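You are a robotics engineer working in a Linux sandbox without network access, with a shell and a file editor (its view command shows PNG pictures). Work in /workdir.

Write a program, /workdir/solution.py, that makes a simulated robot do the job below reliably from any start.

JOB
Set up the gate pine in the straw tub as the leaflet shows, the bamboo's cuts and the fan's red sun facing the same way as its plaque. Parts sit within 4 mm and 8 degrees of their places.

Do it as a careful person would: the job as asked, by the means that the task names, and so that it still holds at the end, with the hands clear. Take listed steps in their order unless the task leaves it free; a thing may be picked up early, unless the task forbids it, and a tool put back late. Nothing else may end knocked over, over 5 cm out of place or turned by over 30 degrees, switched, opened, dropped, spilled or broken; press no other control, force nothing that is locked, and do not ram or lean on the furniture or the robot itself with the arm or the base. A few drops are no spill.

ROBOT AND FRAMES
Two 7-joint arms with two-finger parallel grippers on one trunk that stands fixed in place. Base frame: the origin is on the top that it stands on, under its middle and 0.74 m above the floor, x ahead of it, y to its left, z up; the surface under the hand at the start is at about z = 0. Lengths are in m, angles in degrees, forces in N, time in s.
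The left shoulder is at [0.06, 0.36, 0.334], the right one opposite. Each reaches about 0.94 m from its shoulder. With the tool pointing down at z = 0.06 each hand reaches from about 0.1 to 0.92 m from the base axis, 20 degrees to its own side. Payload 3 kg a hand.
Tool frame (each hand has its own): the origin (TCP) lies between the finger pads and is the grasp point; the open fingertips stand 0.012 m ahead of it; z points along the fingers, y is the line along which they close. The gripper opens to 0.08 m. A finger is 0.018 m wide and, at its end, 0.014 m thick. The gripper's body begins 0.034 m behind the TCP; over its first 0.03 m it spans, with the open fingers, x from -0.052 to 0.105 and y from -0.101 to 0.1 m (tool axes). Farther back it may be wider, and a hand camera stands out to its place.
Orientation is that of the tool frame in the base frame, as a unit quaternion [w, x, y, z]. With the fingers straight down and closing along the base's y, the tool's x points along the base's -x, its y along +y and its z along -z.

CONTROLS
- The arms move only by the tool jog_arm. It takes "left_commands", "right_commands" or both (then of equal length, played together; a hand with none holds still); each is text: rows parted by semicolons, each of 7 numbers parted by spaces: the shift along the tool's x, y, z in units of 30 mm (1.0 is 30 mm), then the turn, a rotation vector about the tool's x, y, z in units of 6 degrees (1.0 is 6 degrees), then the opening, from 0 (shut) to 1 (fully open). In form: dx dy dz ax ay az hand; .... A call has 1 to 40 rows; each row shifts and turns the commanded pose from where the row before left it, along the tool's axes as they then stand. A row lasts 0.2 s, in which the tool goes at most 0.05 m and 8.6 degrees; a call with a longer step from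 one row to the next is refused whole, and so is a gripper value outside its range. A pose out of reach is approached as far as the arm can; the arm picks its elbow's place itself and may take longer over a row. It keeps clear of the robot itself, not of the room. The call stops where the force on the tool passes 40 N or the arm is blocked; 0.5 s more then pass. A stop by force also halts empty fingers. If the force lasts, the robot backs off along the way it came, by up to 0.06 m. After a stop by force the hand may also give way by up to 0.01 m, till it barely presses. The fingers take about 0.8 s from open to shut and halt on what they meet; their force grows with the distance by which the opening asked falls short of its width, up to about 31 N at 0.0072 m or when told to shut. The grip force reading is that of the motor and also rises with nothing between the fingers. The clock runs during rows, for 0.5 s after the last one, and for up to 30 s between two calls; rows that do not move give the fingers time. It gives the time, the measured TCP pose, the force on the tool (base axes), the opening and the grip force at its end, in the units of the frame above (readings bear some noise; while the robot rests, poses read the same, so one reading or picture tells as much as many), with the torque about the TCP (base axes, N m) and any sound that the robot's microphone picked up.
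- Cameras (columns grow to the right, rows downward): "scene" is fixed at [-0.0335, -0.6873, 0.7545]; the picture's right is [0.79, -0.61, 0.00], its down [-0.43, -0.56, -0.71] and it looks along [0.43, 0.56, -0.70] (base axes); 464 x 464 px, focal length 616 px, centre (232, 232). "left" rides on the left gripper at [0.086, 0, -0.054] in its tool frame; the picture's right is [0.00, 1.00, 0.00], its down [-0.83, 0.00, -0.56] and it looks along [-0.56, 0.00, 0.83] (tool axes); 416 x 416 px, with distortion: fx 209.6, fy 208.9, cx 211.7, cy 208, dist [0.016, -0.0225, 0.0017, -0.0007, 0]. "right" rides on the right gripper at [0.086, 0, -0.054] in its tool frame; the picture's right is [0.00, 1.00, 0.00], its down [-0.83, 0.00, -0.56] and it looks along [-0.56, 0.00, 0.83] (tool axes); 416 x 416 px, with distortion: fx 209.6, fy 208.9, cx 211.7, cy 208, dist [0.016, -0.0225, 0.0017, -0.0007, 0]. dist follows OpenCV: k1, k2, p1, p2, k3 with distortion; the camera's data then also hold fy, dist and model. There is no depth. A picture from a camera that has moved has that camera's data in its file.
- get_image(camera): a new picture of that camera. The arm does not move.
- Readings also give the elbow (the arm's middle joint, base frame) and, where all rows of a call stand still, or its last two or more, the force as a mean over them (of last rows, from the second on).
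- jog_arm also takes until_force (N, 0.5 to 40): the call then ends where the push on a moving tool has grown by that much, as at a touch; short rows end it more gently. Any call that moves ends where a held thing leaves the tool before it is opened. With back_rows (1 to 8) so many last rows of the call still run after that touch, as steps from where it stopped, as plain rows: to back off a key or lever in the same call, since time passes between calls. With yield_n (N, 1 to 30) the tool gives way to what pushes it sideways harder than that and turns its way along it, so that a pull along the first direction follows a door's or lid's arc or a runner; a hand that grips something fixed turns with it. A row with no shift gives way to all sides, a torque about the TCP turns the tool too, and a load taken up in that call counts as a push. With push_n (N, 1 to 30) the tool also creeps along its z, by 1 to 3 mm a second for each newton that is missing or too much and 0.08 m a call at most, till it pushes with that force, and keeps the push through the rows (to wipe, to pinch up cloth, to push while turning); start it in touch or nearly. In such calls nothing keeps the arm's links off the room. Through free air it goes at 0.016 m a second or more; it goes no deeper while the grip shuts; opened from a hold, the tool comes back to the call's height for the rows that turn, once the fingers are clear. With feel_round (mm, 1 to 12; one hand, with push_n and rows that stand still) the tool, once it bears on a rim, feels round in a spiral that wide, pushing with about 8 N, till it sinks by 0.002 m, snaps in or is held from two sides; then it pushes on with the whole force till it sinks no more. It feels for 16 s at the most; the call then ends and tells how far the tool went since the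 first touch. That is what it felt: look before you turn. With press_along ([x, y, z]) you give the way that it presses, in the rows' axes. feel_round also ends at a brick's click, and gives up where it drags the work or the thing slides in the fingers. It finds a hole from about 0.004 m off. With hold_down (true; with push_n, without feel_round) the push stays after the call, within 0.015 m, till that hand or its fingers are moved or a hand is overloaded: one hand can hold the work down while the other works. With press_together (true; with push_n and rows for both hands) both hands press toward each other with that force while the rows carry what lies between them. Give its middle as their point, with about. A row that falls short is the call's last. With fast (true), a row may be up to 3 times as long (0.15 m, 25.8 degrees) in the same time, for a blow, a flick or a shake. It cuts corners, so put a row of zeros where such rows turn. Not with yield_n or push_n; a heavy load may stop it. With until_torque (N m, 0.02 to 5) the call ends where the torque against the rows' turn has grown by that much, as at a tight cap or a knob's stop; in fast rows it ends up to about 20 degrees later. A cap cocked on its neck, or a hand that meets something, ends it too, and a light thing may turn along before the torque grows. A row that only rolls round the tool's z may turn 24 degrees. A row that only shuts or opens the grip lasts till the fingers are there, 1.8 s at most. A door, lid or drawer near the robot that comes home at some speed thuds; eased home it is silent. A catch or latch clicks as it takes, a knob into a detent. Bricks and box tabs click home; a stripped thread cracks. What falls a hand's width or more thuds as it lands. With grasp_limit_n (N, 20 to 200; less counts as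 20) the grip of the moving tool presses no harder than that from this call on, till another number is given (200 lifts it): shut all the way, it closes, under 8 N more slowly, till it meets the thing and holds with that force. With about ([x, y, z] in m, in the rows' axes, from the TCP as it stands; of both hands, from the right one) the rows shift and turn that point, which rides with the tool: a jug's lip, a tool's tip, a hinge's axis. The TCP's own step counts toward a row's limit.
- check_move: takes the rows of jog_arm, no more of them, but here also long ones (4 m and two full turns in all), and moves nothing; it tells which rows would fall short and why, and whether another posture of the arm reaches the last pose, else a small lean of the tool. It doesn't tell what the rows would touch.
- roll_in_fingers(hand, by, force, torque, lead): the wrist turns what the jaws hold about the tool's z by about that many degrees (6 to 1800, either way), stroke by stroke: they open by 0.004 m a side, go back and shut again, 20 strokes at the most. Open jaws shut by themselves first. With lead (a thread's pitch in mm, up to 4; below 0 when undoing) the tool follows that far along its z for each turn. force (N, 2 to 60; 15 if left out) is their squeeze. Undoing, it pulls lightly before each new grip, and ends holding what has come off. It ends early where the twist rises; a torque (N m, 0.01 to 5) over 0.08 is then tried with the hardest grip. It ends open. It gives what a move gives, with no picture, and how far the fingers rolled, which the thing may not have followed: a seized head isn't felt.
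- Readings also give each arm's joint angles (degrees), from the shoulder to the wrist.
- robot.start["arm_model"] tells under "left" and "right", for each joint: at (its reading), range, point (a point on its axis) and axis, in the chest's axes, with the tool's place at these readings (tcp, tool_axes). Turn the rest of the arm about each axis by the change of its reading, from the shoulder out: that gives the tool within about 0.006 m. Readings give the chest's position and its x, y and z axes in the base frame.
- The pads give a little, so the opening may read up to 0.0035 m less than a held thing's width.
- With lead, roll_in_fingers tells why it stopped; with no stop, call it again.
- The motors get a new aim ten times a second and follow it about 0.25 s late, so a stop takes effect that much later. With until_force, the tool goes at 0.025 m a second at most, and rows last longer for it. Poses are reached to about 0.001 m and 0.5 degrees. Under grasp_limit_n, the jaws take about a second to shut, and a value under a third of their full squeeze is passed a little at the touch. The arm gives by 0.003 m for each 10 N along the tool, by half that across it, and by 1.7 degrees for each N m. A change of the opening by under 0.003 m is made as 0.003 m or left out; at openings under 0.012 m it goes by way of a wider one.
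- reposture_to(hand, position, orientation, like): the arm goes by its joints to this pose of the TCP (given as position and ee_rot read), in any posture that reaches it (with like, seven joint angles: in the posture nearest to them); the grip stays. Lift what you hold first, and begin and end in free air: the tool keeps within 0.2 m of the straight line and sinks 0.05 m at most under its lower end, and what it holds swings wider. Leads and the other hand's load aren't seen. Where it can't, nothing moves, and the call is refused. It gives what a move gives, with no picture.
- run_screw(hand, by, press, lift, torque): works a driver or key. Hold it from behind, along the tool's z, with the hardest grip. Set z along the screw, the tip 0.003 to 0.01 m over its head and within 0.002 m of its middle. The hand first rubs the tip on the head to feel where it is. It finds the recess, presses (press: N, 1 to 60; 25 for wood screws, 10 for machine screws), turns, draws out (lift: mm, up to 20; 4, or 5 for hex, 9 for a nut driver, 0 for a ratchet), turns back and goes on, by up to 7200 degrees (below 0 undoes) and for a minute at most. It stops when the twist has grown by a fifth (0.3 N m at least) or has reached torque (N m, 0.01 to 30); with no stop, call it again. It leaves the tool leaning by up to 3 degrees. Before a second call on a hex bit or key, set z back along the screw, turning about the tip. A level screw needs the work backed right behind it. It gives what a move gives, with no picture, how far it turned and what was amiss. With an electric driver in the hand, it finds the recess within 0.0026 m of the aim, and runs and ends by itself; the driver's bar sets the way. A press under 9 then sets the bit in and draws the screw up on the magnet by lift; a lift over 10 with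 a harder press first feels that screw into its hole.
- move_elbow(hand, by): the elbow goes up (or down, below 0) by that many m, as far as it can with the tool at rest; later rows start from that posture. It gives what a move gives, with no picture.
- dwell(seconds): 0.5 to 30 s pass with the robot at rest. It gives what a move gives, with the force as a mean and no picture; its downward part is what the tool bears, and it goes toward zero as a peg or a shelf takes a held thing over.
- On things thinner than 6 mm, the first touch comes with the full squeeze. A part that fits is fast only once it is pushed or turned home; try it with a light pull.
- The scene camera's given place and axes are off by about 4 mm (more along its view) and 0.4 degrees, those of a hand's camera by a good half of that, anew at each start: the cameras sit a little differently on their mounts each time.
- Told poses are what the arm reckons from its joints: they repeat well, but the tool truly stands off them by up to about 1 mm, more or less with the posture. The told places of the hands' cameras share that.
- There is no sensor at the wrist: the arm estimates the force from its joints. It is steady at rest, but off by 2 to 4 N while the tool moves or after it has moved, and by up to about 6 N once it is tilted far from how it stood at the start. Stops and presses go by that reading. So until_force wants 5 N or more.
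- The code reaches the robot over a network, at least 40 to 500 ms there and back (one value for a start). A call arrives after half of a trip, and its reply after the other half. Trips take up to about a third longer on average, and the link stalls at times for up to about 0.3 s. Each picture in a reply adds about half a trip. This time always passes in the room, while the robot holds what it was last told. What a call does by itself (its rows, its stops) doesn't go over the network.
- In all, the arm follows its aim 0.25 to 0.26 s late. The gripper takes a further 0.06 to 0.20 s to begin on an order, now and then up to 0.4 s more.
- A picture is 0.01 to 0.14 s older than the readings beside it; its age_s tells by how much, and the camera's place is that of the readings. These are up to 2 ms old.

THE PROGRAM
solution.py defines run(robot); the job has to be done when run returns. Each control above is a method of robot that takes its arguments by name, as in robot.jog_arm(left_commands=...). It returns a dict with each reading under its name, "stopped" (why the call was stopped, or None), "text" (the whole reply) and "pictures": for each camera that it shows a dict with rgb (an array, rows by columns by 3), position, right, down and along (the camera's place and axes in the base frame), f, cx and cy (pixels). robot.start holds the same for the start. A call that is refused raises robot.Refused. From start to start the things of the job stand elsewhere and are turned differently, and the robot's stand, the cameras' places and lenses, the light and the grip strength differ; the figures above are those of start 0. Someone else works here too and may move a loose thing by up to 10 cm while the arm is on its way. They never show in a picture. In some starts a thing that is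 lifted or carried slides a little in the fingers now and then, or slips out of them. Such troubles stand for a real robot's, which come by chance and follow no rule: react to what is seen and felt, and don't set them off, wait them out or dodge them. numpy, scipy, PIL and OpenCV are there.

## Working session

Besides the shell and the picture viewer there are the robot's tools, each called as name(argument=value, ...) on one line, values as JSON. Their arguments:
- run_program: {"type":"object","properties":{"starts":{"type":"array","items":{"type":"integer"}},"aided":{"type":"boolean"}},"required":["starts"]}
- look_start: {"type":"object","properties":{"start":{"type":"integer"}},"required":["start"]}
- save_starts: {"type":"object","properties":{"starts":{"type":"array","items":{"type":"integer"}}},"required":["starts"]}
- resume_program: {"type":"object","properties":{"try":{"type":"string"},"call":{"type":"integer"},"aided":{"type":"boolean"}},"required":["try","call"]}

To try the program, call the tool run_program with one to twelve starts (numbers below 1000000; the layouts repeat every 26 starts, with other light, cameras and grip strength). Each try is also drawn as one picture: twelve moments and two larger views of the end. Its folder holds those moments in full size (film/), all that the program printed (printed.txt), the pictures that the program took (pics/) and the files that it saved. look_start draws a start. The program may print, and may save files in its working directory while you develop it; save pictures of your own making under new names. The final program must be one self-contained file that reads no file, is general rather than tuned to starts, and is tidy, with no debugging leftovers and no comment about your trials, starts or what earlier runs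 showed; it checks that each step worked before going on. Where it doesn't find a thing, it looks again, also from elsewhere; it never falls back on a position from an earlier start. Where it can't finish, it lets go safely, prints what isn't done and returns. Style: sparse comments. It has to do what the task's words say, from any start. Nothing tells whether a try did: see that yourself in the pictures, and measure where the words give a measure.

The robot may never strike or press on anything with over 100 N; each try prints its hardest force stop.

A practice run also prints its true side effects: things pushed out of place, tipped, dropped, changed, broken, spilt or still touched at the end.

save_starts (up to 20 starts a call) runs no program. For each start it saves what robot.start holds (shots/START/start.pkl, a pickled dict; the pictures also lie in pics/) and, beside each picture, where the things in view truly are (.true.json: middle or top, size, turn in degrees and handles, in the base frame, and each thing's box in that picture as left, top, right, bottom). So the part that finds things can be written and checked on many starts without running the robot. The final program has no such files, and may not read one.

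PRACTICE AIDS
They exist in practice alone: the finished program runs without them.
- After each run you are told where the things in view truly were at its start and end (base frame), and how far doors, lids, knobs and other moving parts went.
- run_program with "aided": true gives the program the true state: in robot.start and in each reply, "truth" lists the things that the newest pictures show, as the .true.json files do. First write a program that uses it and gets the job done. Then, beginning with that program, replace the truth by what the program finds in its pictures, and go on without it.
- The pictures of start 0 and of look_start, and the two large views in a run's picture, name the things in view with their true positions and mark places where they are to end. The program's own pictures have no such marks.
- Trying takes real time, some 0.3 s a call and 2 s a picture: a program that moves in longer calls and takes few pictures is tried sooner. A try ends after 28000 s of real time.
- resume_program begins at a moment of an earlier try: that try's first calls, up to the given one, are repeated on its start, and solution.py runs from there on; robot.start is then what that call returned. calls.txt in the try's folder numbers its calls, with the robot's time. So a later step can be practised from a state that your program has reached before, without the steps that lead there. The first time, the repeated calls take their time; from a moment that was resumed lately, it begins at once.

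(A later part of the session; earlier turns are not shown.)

```bash
cd /workdir && ls -la . src tools && wc -l src/*.py tools/*.py
```

```text
.:
total 100
drwxr-xr-x  9 agent agent  4096 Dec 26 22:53 .
drwxr-xr-x 22 root  root   4096 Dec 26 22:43 ..
drwxr-xr-x  2 agent agent  4096 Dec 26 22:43 pics
drwxr-xr-x 26 agent agent  4096 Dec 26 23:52 runs
drwxr-xr-x 28 agent agent  4096 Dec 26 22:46 shots
-rw-r--r--  1 agent agent 59303 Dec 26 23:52 solution.py
drwxr-xr-x  2 agent agent  4096 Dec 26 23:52 src
drwxr-xr-x  3 agent agent  4096 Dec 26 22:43 start0
drwxr-xr-x  2 agent agent  4096 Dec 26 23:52 tools
drwxr-xr-x  2 agent agent  4096 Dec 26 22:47 view

src:
total 72
drwxr-xr-x 2 agent agent  4096 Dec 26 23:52 .
drwxr-xr-x 9 agent agent  4096 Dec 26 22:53 ..
-rw-r--r-- 1 agent agent  6055 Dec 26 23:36 a_geom.py
-rw-r--r-- 1 agent agent 10120 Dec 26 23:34 b_arm.py
-rw-r--r-- 1 agent agent  3399 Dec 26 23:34 c_things.py
-rw-r--r-- 1 agent agent  7895 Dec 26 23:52 e_cell.py
-rw-r--r-- 1 agent agent  4782 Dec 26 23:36 e_look.py
-rw-r--r-- 1 agent agent 14880 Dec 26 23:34 f_grasp.py
-rw-r--r-- 1 agent agent  6199 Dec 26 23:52 g_job.py

tools:
total 76
drwxr-xr-x 2 agent agent 4096 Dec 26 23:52 .
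drwxr-xr-x 9 agent agent 4096 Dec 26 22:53 ..
-rw-r--r-- 1 agent agent 2375 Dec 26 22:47 base.py
-rw-r--r-- 1 agent agent 1315 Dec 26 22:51 cam.py
-rw-r--r-- 1 agent agent 1819 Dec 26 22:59 collect.py
-rw-r--r-- 1 agent agent 1910 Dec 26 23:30 dbg1.py
-rw-r--r-- 1 agent agent 2804 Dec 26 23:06 exp1.py
-rw-r--r-- 1 agent agent 3143 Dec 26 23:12 exp2.py
-rw-r--r-- 1 agent agent 1877 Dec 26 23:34 fake.py
-rw-r--r-- 1 agent agent  747 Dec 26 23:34 fakerun.py
-rwxr-xr-x 1 agent agent  184 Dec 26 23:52 mk.sh
-rw-r--r-- 1 agent agent  485 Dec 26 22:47 mos.py
-rw-r--r-- 1 agent agent 1192 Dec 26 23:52 spy.py
-rwxr-xr-x 1 agent agent  425 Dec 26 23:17 st.sh
-rw-r--r-- 1 agent agent 3826 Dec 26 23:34 stub.py
-rw-r--r-- 1 agent agent 1954 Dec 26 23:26 study.py
-rw-r--r-- 1 agent agent  561 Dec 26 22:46 sum.py
-rw-r--r-- 1 agent agent  898 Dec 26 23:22 top.py
-rw-r--r-- 1 agent agent  955 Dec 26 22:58 truth.py
  197 src/a_geom.py
  210 src/b_arm.py
   67 src/c_things.py
  164 src/e_cell.py
   93 src/e_look.py
  279 src/f_grasp.py
  144 src/g_job.py
   45 tools/base.py
   23 tools/cam.py
   32 tools/collect.py
   26 tools/dbg1.py
   38 tools/exp1.py
   41 tools/exp2.py
   32 tools/fake.py
   20 tools/fakerun.py
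    9 tools/mos.py
   22 tools/spy.py
   59 tools/stub.py
   31 tools/study.py
   10 tools/sum.py
   14 tools/top.py
   14 tools/truth.py
 1570 total
```

```bash
cd /workdir && cat src/a_geom.py src/b_arm.py src/c_things.py
```

```text
"""Sets up the gate pine: poles, rope ring, pine sprigs, then fan, cabbage and berries."""
import itertools
from collections import namedtuple

import cv2
import numpy as np
from scipy.optimize import least_squares
from scipy.spatial.transform import Rotation

RNG = np.random.default_rng(1)
DEG = np.pi / 180
X, Y, Z = np.eye(3)


class Trouble(Exception):
    """A step did not work out."""


class Blocked(Trouble):
    """An arm has no way to where it should go."""


# ---------------------------------------------------------------- geometry

def unit(v):
    return v / (np.linalg.norm(v, axis=-1, keepdims=True) + 1e-12)


def length(v):
    return np.linalg.norm(v, axis=-1)


def rot(axis, angle):
    angle = np.asarray(angle, float)
    i, j = (axis + 1) % 3, (axis + 2) % 3
    R = np.zeros(angle.shape + (3, 3))
    R[..., axis, axis] = 1
    R[..., i, i] = R[..., j, j] = np.cos(angle)
    R[..., j, i] = np.sin(angle)
    R[..., i, j] = -R[..., j, i]
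    return R


def pose(p=(0, 0, 0), R=np.eye(3)):
    p = np.asarray(p, float)
    T = np.zeros(np.broadcast_shapes(p.shape[:-1], R.shape[:-2]) + (4, 4))
    T[..., :3, :3], T[..., :3, 3], T[..., 3, 3] = R, p, 1
    return T


def spin(angle):
    return pose(R=rot(2, angle))


def place(T):
    return T[..., :3, 3]


def axes(T):
    return T[..., :3, :3]


def flip(R):
    return np.swapaxes(R, -1, -2)


def inverse(T):
    return pose(-(flip(axes(T)) @ place(T)[..., None])[..., 0], flip(axes(T)))


def apply(T, points):
    return points @ flip(axes(T)) + place(T)[..., None, :]


def shifted(T, by):
    return pose(place(T) + by, axes(T))


def back(tools, by):
    return tools @ pose(-np.asarray(by)[..., None] * Z)


def to_matrix(vector):
    return Rotation.from_rotvec(vector.reshape(-1, 3)).as_matrix().reshape(vector.shape + (3,))


def to_vector(R):
    return Rotation.from_matrix(R.reshape(-1, 3, 3)).as_rotvec().reshape(R.shape[:-1])


def angle_between(a, b):
    return np.arccos(np.clip((unit(a) * unit(b)).sum(-1), -1, 1))


def heading(T):
    return np.arctan2(T[..., 1, 0], T[..., 0, 0])


def wrap(angle):
    return (angle + np.pi) % (2 * np.pi) - np.pi


def between(A, B, step, turn):
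    """Poses from just after A to B."""
    d, w = place(B) - place(A), to_vector(axes(B) @ axes(A).T)
    n = int(max(length(d) / step, length(w) / turn)) + 1
    t = np.arange(1, n + 1)[:, None] / n
    return pose(place(A) + t * d, to_matrix(t * w) @ axes(A))


def circle(radius, z=0.0, n=36):
    a = np.arange(n) * 2 * np.pi / n
    return np.c_[radius * np.cos(a), radius * np.sin(a), np.full(n, z)]


def product(*ranges):
    return np.array(list(itertools.product(*ranges)), float)


# The form is box, rod (along its z), pill (a rod with rounded ends) or bamboo (a rod with its top cut aslant).
Solid = namedtuple("Solid", "pose half form")
CUT_HEIGHT = 0.048


def box(xs, ys, zs, frame=np.eye(4)):
    span = np.array([xs, ys, zs], float)
    return Solid(frame @ pose(span.mean(1)), np.ptp(span, axis=1) / 2, "box")


def rod(a, b, radius):
    a, b = np.array(a, float), np.array(b, float)
    z = unit(b - a)
    x = unit(np.cross(np.eye(3)[np.argmin(abs(z))], z))
    return Solid(pose((a + b) / 2, np.c_[x, np.cross(z, x), z]), np.array([radius, radius, length(b - a) / 2]), "rod")


def column(radius, low, high, form="rod"):
    return Solid(pose((low + high) / 2 * Z), np.array([radius, radius, (high - low) / 2]), form)


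def moved(T, solids):
    return [s._replace(pose=T @ s.pose) for s in solids]


def balls_of(solids):
    """Rows of centre and radius that fill the solids."""
    out = []
    for s in solids:
        if s.form == "box":
            r = s.half.min() * (0.15 if s.half.min() < 0.008 else 0.35)
            counts = np.ceil(2 * (s.half - r) / max(2.6 * r, 0.011)).astype(int) + 1
            grid = product(*[np.linspace(-1, 1, n) for n in counts])
            centres = grid[abs(grid).max(1) > 0.999] * (s.half - r)
        else:
            r = s.half[0]
            reach = max(s.half[2] - (0.7 if s.form == "rod" else 1) * r, 0)
            centres = np.linspace(-reach, reach, int(np.ceil(2 * reach / max(0.8 * r, 0.012))) + 1)[:, None] * Z
        out.append(np.c_[apply(s.pose, centres), np.full(len(centres), r)])
    return np.vstack(out)


def solid_distance(s, p):
    """Signed distance of points, given as three rows in the solid's frame."""
    half, corner = s.half[:, None], s.half.min() * (s.form == "pill")
    q = abs(p) - half if s.form == "box" else np.array([np.hypot(p[0], p[1]), abs(p[2])]) - half[1:] + corner
    d = np.sqrt((np.maximum(q, 0) ** 2).sum(0)) + np.minimum(q.max(0), 0) - corner
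    if s.form == "bamboo":
        d = np.maximum(d, unit(np.array([0, -CUT_HEIGHT, 2 * s.half[0]])) @ (p - half))
    return d


def distance(points, solids, far):
    """Signed distance of each point to the nearest solid, cut off at far."""
    flat = np.ascontiguousarray(points.reshape(-1, 3).T, np.float32)
    out = np.full(flat.shape[1], far, np.float32)
    low, high = flat.min(1, initial=np.inf), flat.max(1, initial=-np.inf)
    for s in solids:
        centre, reach = place(s.pose), abs(axes(s.pose)) @ s.half + far
        a, b = (centre - reach).astype(np.float32), (centre + reach).astype(np.float32)
        if (a > high).any() or (b < low).any():
            continue
        near = np.flatnonzero((flat[2] < b[2]) & (flat[2] > a[2]) & (flat[1] < b[1])
                              & (flat[1] > a[1]) & (flat[0] < b[0]) & (flat[0] > a[0]))
        out[near] = np.minimum(out[near], solid_distance(s, axes(s.pose).T @ (flat[:, near] - centre[:, None])))
    return out.reshape(points.shape[:-1])


def gap(T, balls, solids):
    """Least room, up to 0.05, between balls that ride on the poses T and the solids."""
    out = 0.05
    for some in (balls[balls[:, 3] <= 0.013], balls[balls[:, 3] > 0.013]):
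        if len(some):
            room = distance(apply(T, some[:, :3]), solids, some[:, 3].max() + 0.05) - some[:, 3]
            out = np.minimum(out, room.min(-1))
    return out


# ---------------------------------------------------------------- the arms

JOINT_OFFSETS = np.array([[0, 0, 0], [0, 0, 0], [0, 0, 0], [0.0825, 0, 0.316],
                          [-0.0825, 0, 0.384], [0, 0, 0], [-0.088, 0, 0]])
WRIST_TO_TCP = 0.207
JOINT_WEIGHTS = np.array([1.0, 1.0, 0.8, 0.8, 0.5, 0.5, 0.3])
REST = np.array([0, -55, 0, 125, 0, 100, 0]) * DEG
OPEN = 0.08
PALM = [box((-0.024, 0.024), (-0.102, 0.102), (-0.1, -0.033)),
        box((-0.053, -0.02), (-0.018, 0.018), (-0.087, -0.04)),
        rod((0.093, 0, -0.092), (0.093, 0, -0.046), 0.021),
        rod((0.02, 0, -0.098), (0.085, 0, -0.072), 0.012)]
WRIST = [column(0.047, -0.285, -0.09), rod((0, -0.09, -0.125), (0, 0.09, -0.125), 0.032)]
FINGER = [box((-0.009, 0.009), (0, 0.014), (-0.008, 0.012)), rod((0, 0.0115, -0.008), (0, 0.018, -0.04), 0.0115)]
FINGER_BALLS, BODY_BALLS = balls_of(FINGER), balls_of(PALM + WRIST)


def finger_frames(width):
    return [spin(turn) @ pose(np.minimum(width, OPEN)[..., None] / 2 * Y) for turn in (0, np.pi)]


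def hand_solids(width):
    return [s for T in finger_frames(width) for s in moved(T, FINGER)] + PALM + WRIST


def hand_balls(width):
    return balls_of(hand_solids(width))


def hand_gap(tools, widths, solids):
    rooms = [gap(tools @ T, FINGER_BALLS, solids) for T in finger_frames(widths)]
    return np.min(rooms + [gap(tools, BODY_BALLS, solids)], axis=0)


class Arm:
    """Kinematics, shape and last known state of one arm."""

    def __init__(self, name, start):
        model = start["arm_model"][name]
        self.name = name
        self.side = side = 1 if name == "right" else -1
        self.shoulder = np.array(start["chest position"]) + model["point"][0]
        self.limits = np.array(model["range"]).T * DEG
        self.links = {
            0: [rod((0, -0.11, 0), (0, 0.11, 0), 0.068)],
            2: [rod((0, 0, 0.03), (0, 0, 0.28), 0.066), rod((0, 0, 0.2), (0.0825, 0, 0.316), 0.064)],
            3: [rod((0, -0.115, 0), (0, 0.115, 0), 0.062), rod((0, 0, 0), (-0.0825, 0, 0.11), 0.064),
                rod((-0.0825, 0, 0.02), (-0.0825, 0, 0.13), 0.06)],
            4: [rod((0, 0, -0.3), (0, 0, -0.17), 0.06), rod((0, side * 0.04, -0.2), (0, side * 0.08, 0), 0.045),
                rod((0, -side * 0.05, 0), (0, side * 0.13, 0), 0.056)],
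            5: [rod((0, 0, 0), (-0.1, 0, 0), 0.052)]}
        self.link_balls = {k: balls_of(solids) for k, solids in self.links.items()}
        foot = pose(self.shoulder * [1, 1, 0])
        self.base = moved(foot, [column(0.072, 0, 0.16), column(0.068, 0.16, 0.34),
                                 box((-0.155, 0.025), (-0.095, 0.095), (0, 0.03)),
                                 box((-0.15, 0), (-0.07, 0.07), (0, 0.12))])
        self.held = None
        self.grip, self.span = np.eye(4), 0.0
        self.reserved = []
        self.opening = 1.0
        self.eye = np.eye(4)
        self.read(start)

    def read(self, reply):
        w, x, y, z = reply[self.name + "_ee_rot"]
        self.tool = pose(reply[self.name + "_position"], Rotation.from_quat([x, y, z, w]).as_matrix())
        self.q = np.array(reply[self.name + "_joint angles"]) * DEG
        self.width = reply[self.name + "_gripper_width"]
        self.force = np.array(reply[self.name + "_force"])

    def frames(self, q):
        """The seven link frames and the tool's."""
        T, out = pose(self.shoulder), []
        for k, offset in enumerate(JOINT_OFFSETS):
            T = T @ pose(offset, rot(1, q[..., k]) if k % 2 else rot(2, self.side * q[..., k]))
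            out.append(T)
        return out + [T @ pose(WRIST_TO_TCP * Z)]

    def solids(self, q=None, width=None):
        F = self.frames(self.q if q is None else q)
        hand = hand_solids(self.width if width is None else width)
        return moved(F[7], hand) + [s for k, link in self.links.items() for s in moved(F[k], link)]

    def slack(self, q):
        """How far the joints are from their ends and the elbow from being stretched."""
        ends = np.minimum(q - self.limits[0], self.limits[1] - q).min(-1)
        return np.minimum(ends, q[..., 3] - 35 * DEG)

    def postures(self, tools, step=9 * DEG):
        """Postures that reach the tool poses, and for each the index of its pose."""
        last = np.arange(self.limits[0, 6] + 10 * DEG, self.limits[1, 6] - 8 * DEG, step)
        index = np.repeat(np.arange(len(tools)), len(last))
        q7 = np.tile(last, len(tools))
        R6 = axes(tools)[index] @ rot(2, -self.side * q7)
        d = place(tools)[index] - WRIST_TO_TCP * R6[..., 2] - R6 @ JOINT_OFFSETS[6] - self.shoulder
        upper, fore = JOINT_OFFSETS[3], JOINT_OFFSETS[4]
        with np.errstate(invalid="ignore"):
            cosine = (length(d) ** 2 - upper @ upper - fore @ fore) / (2 * length(upper) * length(fore))
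            q4 = np.arccos(cosine) + angle_between(upper, fore)
            d4, d6 = rot(1, -q4) @ upper + fore, np.einsum("nij,ni->nj", R6, d)
            swing = np.arccos(d4[:, 2] / np.hypot(d6[:, 0], d6[:, 2]))
        out = []
        for wrist, shoulder in product((1, -1), (1, -1)):
            q6 = wrap(wrist * swing - np.arctan2(d6[:, 0], d6[:, 2]))
            d5 = np.einsum("nij,nj->ni", rot(1, q6), d6)
            q5 = wrap(np.arctan2(0, d4[:, 0]) - np.arctan2(d5[:, 1], d5[:, 0]))
            R3 = R6 @ rot(1, -q6) @ rot(2, -q5) @ rot(1, -q4)
            q1 = np.arctan2(shoulder * R3[:, 1, 2], shoulder * R3[:, 0, 2])
            q2 = shoulder * np.arccos(np.clip(R3[:, 2, 2], -1, 1))
            q3 = np.arctan2(shoulder * R3[:, 2, 1], -shoulder * R3[:, 2, 0])
            out.append(np.c_[self.side * q1, q2, self.side * q3, q4, self.side * q5, q6, q7])
        q, index = np.vstack(out), np.tile(index, 4)
        good = (self.slack(q) > 5 * DEG) & (abs(q[:, 0]) < 120 * DEG) & (abs(q[:, 2]) < 125 * DEG)
        return q[good], index[good]

    def jacobian(self, q):
        F = self.frames(q)
        turn = np.stack([T[..., :3, 1] if k % 2 else self.side * T[..., :3, 2] for k, T in enumerate(F[:7])], -2)
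        lever = place(F[7])[..., None, :] - np.stack([place(T) for T in F[:7]], -2)
        return F[7], flip(np.concatenate([np.cross(turn, lever), turn], -1))

    def follow(self, q, tools, each=False):
        """The postures through which the arm jogs along the tool poses, and whether it keeps up."""
        out, good = [], []
        for goal in tools:
            for _ in range(2):
                T, J = self.jacobian(q)
                error = np.concatenate([place(goal) - place(T), to_vector(axes(goal) @ flip(axes(T)))], -1)
                q = q + (flip(J) @ np.linalg.solve(J @ flip(J) + 1e-5 * np.eye(6), error[..., None]))[..., 0]
            good.append((length(error) < 0.006) & (self.slack(q) > 3 * DEG))
            out.append(q)
        return np.array(out), np.array(good) if each else np.all(good, axis=0)

    def ease(self, q):
        """From 0 to 1: how freely the tool can move on from these postures."""
        J = self.jacobian(q)[1]
        least = np.sqrt(np.maximum(np.linalg.eigvalsh(J @ flip(J))[..., 0], 0))
        return np.clip(np.minimum(least / 0.1, self.slack(q) / (20 * DEG)), 0, 1)

    def link_room(self, q, solids):
        F = self.frames(q)
        rooms = [gap(F[k], self.link_balls[k], solids) for k in (2, 3, 4, 5)]
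        return np.min(rooms, axis=0)

    def own_room(self, q, balls):
        """Room between what rides on the tool and the arm's own links."""
        F = self.frames(q)
        rooms = [gap(F[7], balls, self.base)] + [gap(F[k], self.link_balls[k], self.base) for k in (4, 5)]
        rooms += [gap(inverse(F[k]) @ F[7], balls, self.links[k]) for k in (0, 2, 3)]
        rooms += [gap(inverse(F[0]) @ F[k], self.link_balls[k], self.links[0]) for k in (4, 5)]
        front = balls[balls[:, 2] > -0.1]
        rooms.append(gap(inverse(F[4]) @ F[7], front, self.links[4]) + 0.01)
        return np.min(rooms, axis=0)

    def room(self, q, balls, solids):
        """Least room of the whole arm; the links have to keep a little more than the hand."""
        links = self.link_room(q, solids) - 0.008
        return np.minimum.reduce([gap(self.frames(q)[7], balls, solids), links, self.own_room(q, balls)])


def joint_distance(a, b):
    return length((a - b) * JOINT_WEIGHTS)


def joint_path(arm, start, goal, balls, solids, margin=0.03):
    """Corners of a clear path in joint space, or None."""
    ends = np.array([start, goal])
    tight = arm.room(ends, balls, solids) - 0.002

    def free_share(a, b):
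        t = np.linspace(0, 1, int(joint_distance(a, b) / 0.03) + 2)
        q = a + t[:, None] * (b - a)
        need = np.minimum(margin, (tight + 0.04 * joint_distance(q[:, None], ends)).min(1))
        blocked = np.flatnonzero(arm.room(q, balls, solids) < need)
        return t[max(blocked[0] - 2, 0)] if len(blocked) else 1.0

    def grow(tree, target):
        nodes, parents = tree
        near = int(np.argmin(joint_distance(np.array(nodes), target)))
        share = free_share(nodes[near], target)
        if share > 0:
            nodes.append(nodes[near] + share * (target - nodes[near]))
            parents.append(near)
        return share

    def branch(tree):
        out, k = [], len(tree[0]) - 1
        while k >= 0:
            out.append(tree[0][k])
            k = tree[1][k]
        return out

    if free_share(start, goal) == 1:
        return [goal]
    trees = ([start], [-1]), ([goal], [-1])
    for n in range(600):
        one, other = trees[n % 2], trees[1 - n % 2]
        mix = RNG.dirichlet([1, 1, 1]) @ np.array([start, goal, REST])
        target = mix + RNG.normal(size=7) * min(0.15 + n * 0.01, 1.0)
        target = np.clip(target, arm.limits[0] + 0.15, arm.limits[1] - 0.15)
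        if grow(one, target) > 0 and grow(other, one[0][-1]) == 1:
            path = branch(trees[0])[::-1] + branch(trees[1])[1:]
            out, k = [], 0
            while k < len(path) - 1:
                k = next((j for j in range(len(path) - 1, k + 1, -1) if free_share(path[k], path[j]) == 1), k + 1)
                out.append(path[k])
            return out
    return None


# ---------------------------------------------------------------- the things

TUB_TOP = 0.075
POLE_RADIUS, STEM_RADIUS = 0.014, 0.005
RING_RADIUS, ROPE_RADIUS = 0.045, 0.006
BIG_HOLE, SMALL_HOLE = 0.0148, 0.0058
HOLE_DEPTH = 0.045
POLES = {"tall pole": 0.235, "medium pole": 0.2, "short pole": 0.165}
# Stem length, whole length, radius of the head.
SPRIGS = {"pine": (0.083, 0.155, 0.019), "berry": (0.075, 0.122, 0.018), "cabbage": (0.065, 0.096, 0.022)}
FAN_STEM, FAN_LENGTH, BLADE = 0.082, 0.125, 0.004
# In the tub's frame, with the plaque towards -y.
HOLES = {"tall pole": np.array([0, 0.022, TUB_TOP]),
         "medium pole": np.array([-0.017, -0.011, TUB_TOP]),
         "short pole": np.array([0.017, -0.011, TUB_TOP])}
HOLES.update({name: rot(2, a * DEG) @ [0.07, 0, TUB_TOP] for name, a in
              (("left pine", 160), ("right pine", 20), ("fan", -35), ("cabbage", -90), ("berry", -145))})
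HOLES["ring"] = np.array([0, 0, TUB_TOP + ROPE_RADIUS])
POLE_STAND_HOLES = np.array([[0.055, 0, 0.008], [0, 0, 0.008], [-0.055, 0, 0.008]])
SPRIG_STAND_HOLES = np.array([[0.07, 0.04, 0.006], [0, 0.04, 0.006], [-0.07, 0.04, 0.006],
                              [0.035, -0.04, 0.006], [-0.035, -0.04, 0.006]])
LEAFLET_FACE = pose((0, -0.0965, 0), rot(0, 60 * DEG))

TABLE = box((-0.1, 1), (-1, 1), (-0.2, 0))
WALLS = [box((0.755, 1.5), (-1.5, 1.5), (0, 2)), box((-1, 1), (0.695, 1.5), (0, 2))]
POST = [column(0.052, 0, 0.08), box((-0.125, 0.076), (-0.034, 0.034), (0.065, 0.125)),
        rod((-0.012, 0, 0.11), (-0.19, 0, 1.0), 0.022), box((-0.25, -0.03), (-0.07, 0.07), (0.9, 1.15))]
UNSEEN = box((0.12, 0.8), (-0.65, 0.7), (0, 0.27))


def solids_of(kind):
    if kind in POLES:
        return [column(POLE_RADIUS, 0, POLES[kind], "bamboo")]
    if kind in SPRIGS:
        stem, whole, radius = SPRIGS[kind]
        return [column(STEM_RADIUS, 0, stem + 0.002), column(radius, stem - 0.001, whole, "pill")]
    if kind == "ring":
        rope = circle(RING_RADIUS + 0.0005, n=16)
        return [rod(a, b, ROPE_RADIUS + 0.0005) for a, b in zip(rope, np.roll(rope, 1, 0))]
    return {"fan": [column(STEM_RADIUS, 0, FAN_STEM + 0.005),
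                    box((-0.016, 0.016), (-0.002, 0.002), (FAN_STEM + 0.005, FAN_LENGTH)),
                    box((-0.03, 0.03), (-0.002, 0.002), (FAN_STEM + 0.018, FAN_LENGTH - 0.003))],
            "tub": [column(0.088, 0, TUB_TOP)],
            "pole stand": [box((-0.095, 0.095), (-0.045, 0.045), (0, 0.04))],
            "sprig stand": [box((-0.1, 0.1), (-0.065, 0.065), (0, 0.042))],
            "leaflet": [box((-0.213, 0.213), (0, 0.31), (-0.12, 0.004), LEAFLET_FACE)],
            "pot": [column(0.082, 0, 0.143)],
            "twine": [column(0.039, 0, 0.073)]}[kind]


class Thing:
    """Something on the table; its pose is None until it is found."""

    def __init__(self, kind, where=None):
        self.kind, self.pose = kind, where
        self.shape = solids_of(kind)
        self.balls = balls_of(self.shape)
        self.hole, self.done, self.lost = None, False, False
        self.round = kind in SPRIGS or kind == "ring"
        self.stem = SPRIGS[kind][0] if kind in SPRIGS else FAN_STEM if kind == "fan" else np.inf
        self.depth = 0 if kind == "ring" else HOLE_DEPTH
        self.most_drop = 0.03 if kind == "ring" else 0.02

    def solids(self):
        return [] if self.pose is None else moved(self.pose, self.shape)
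```

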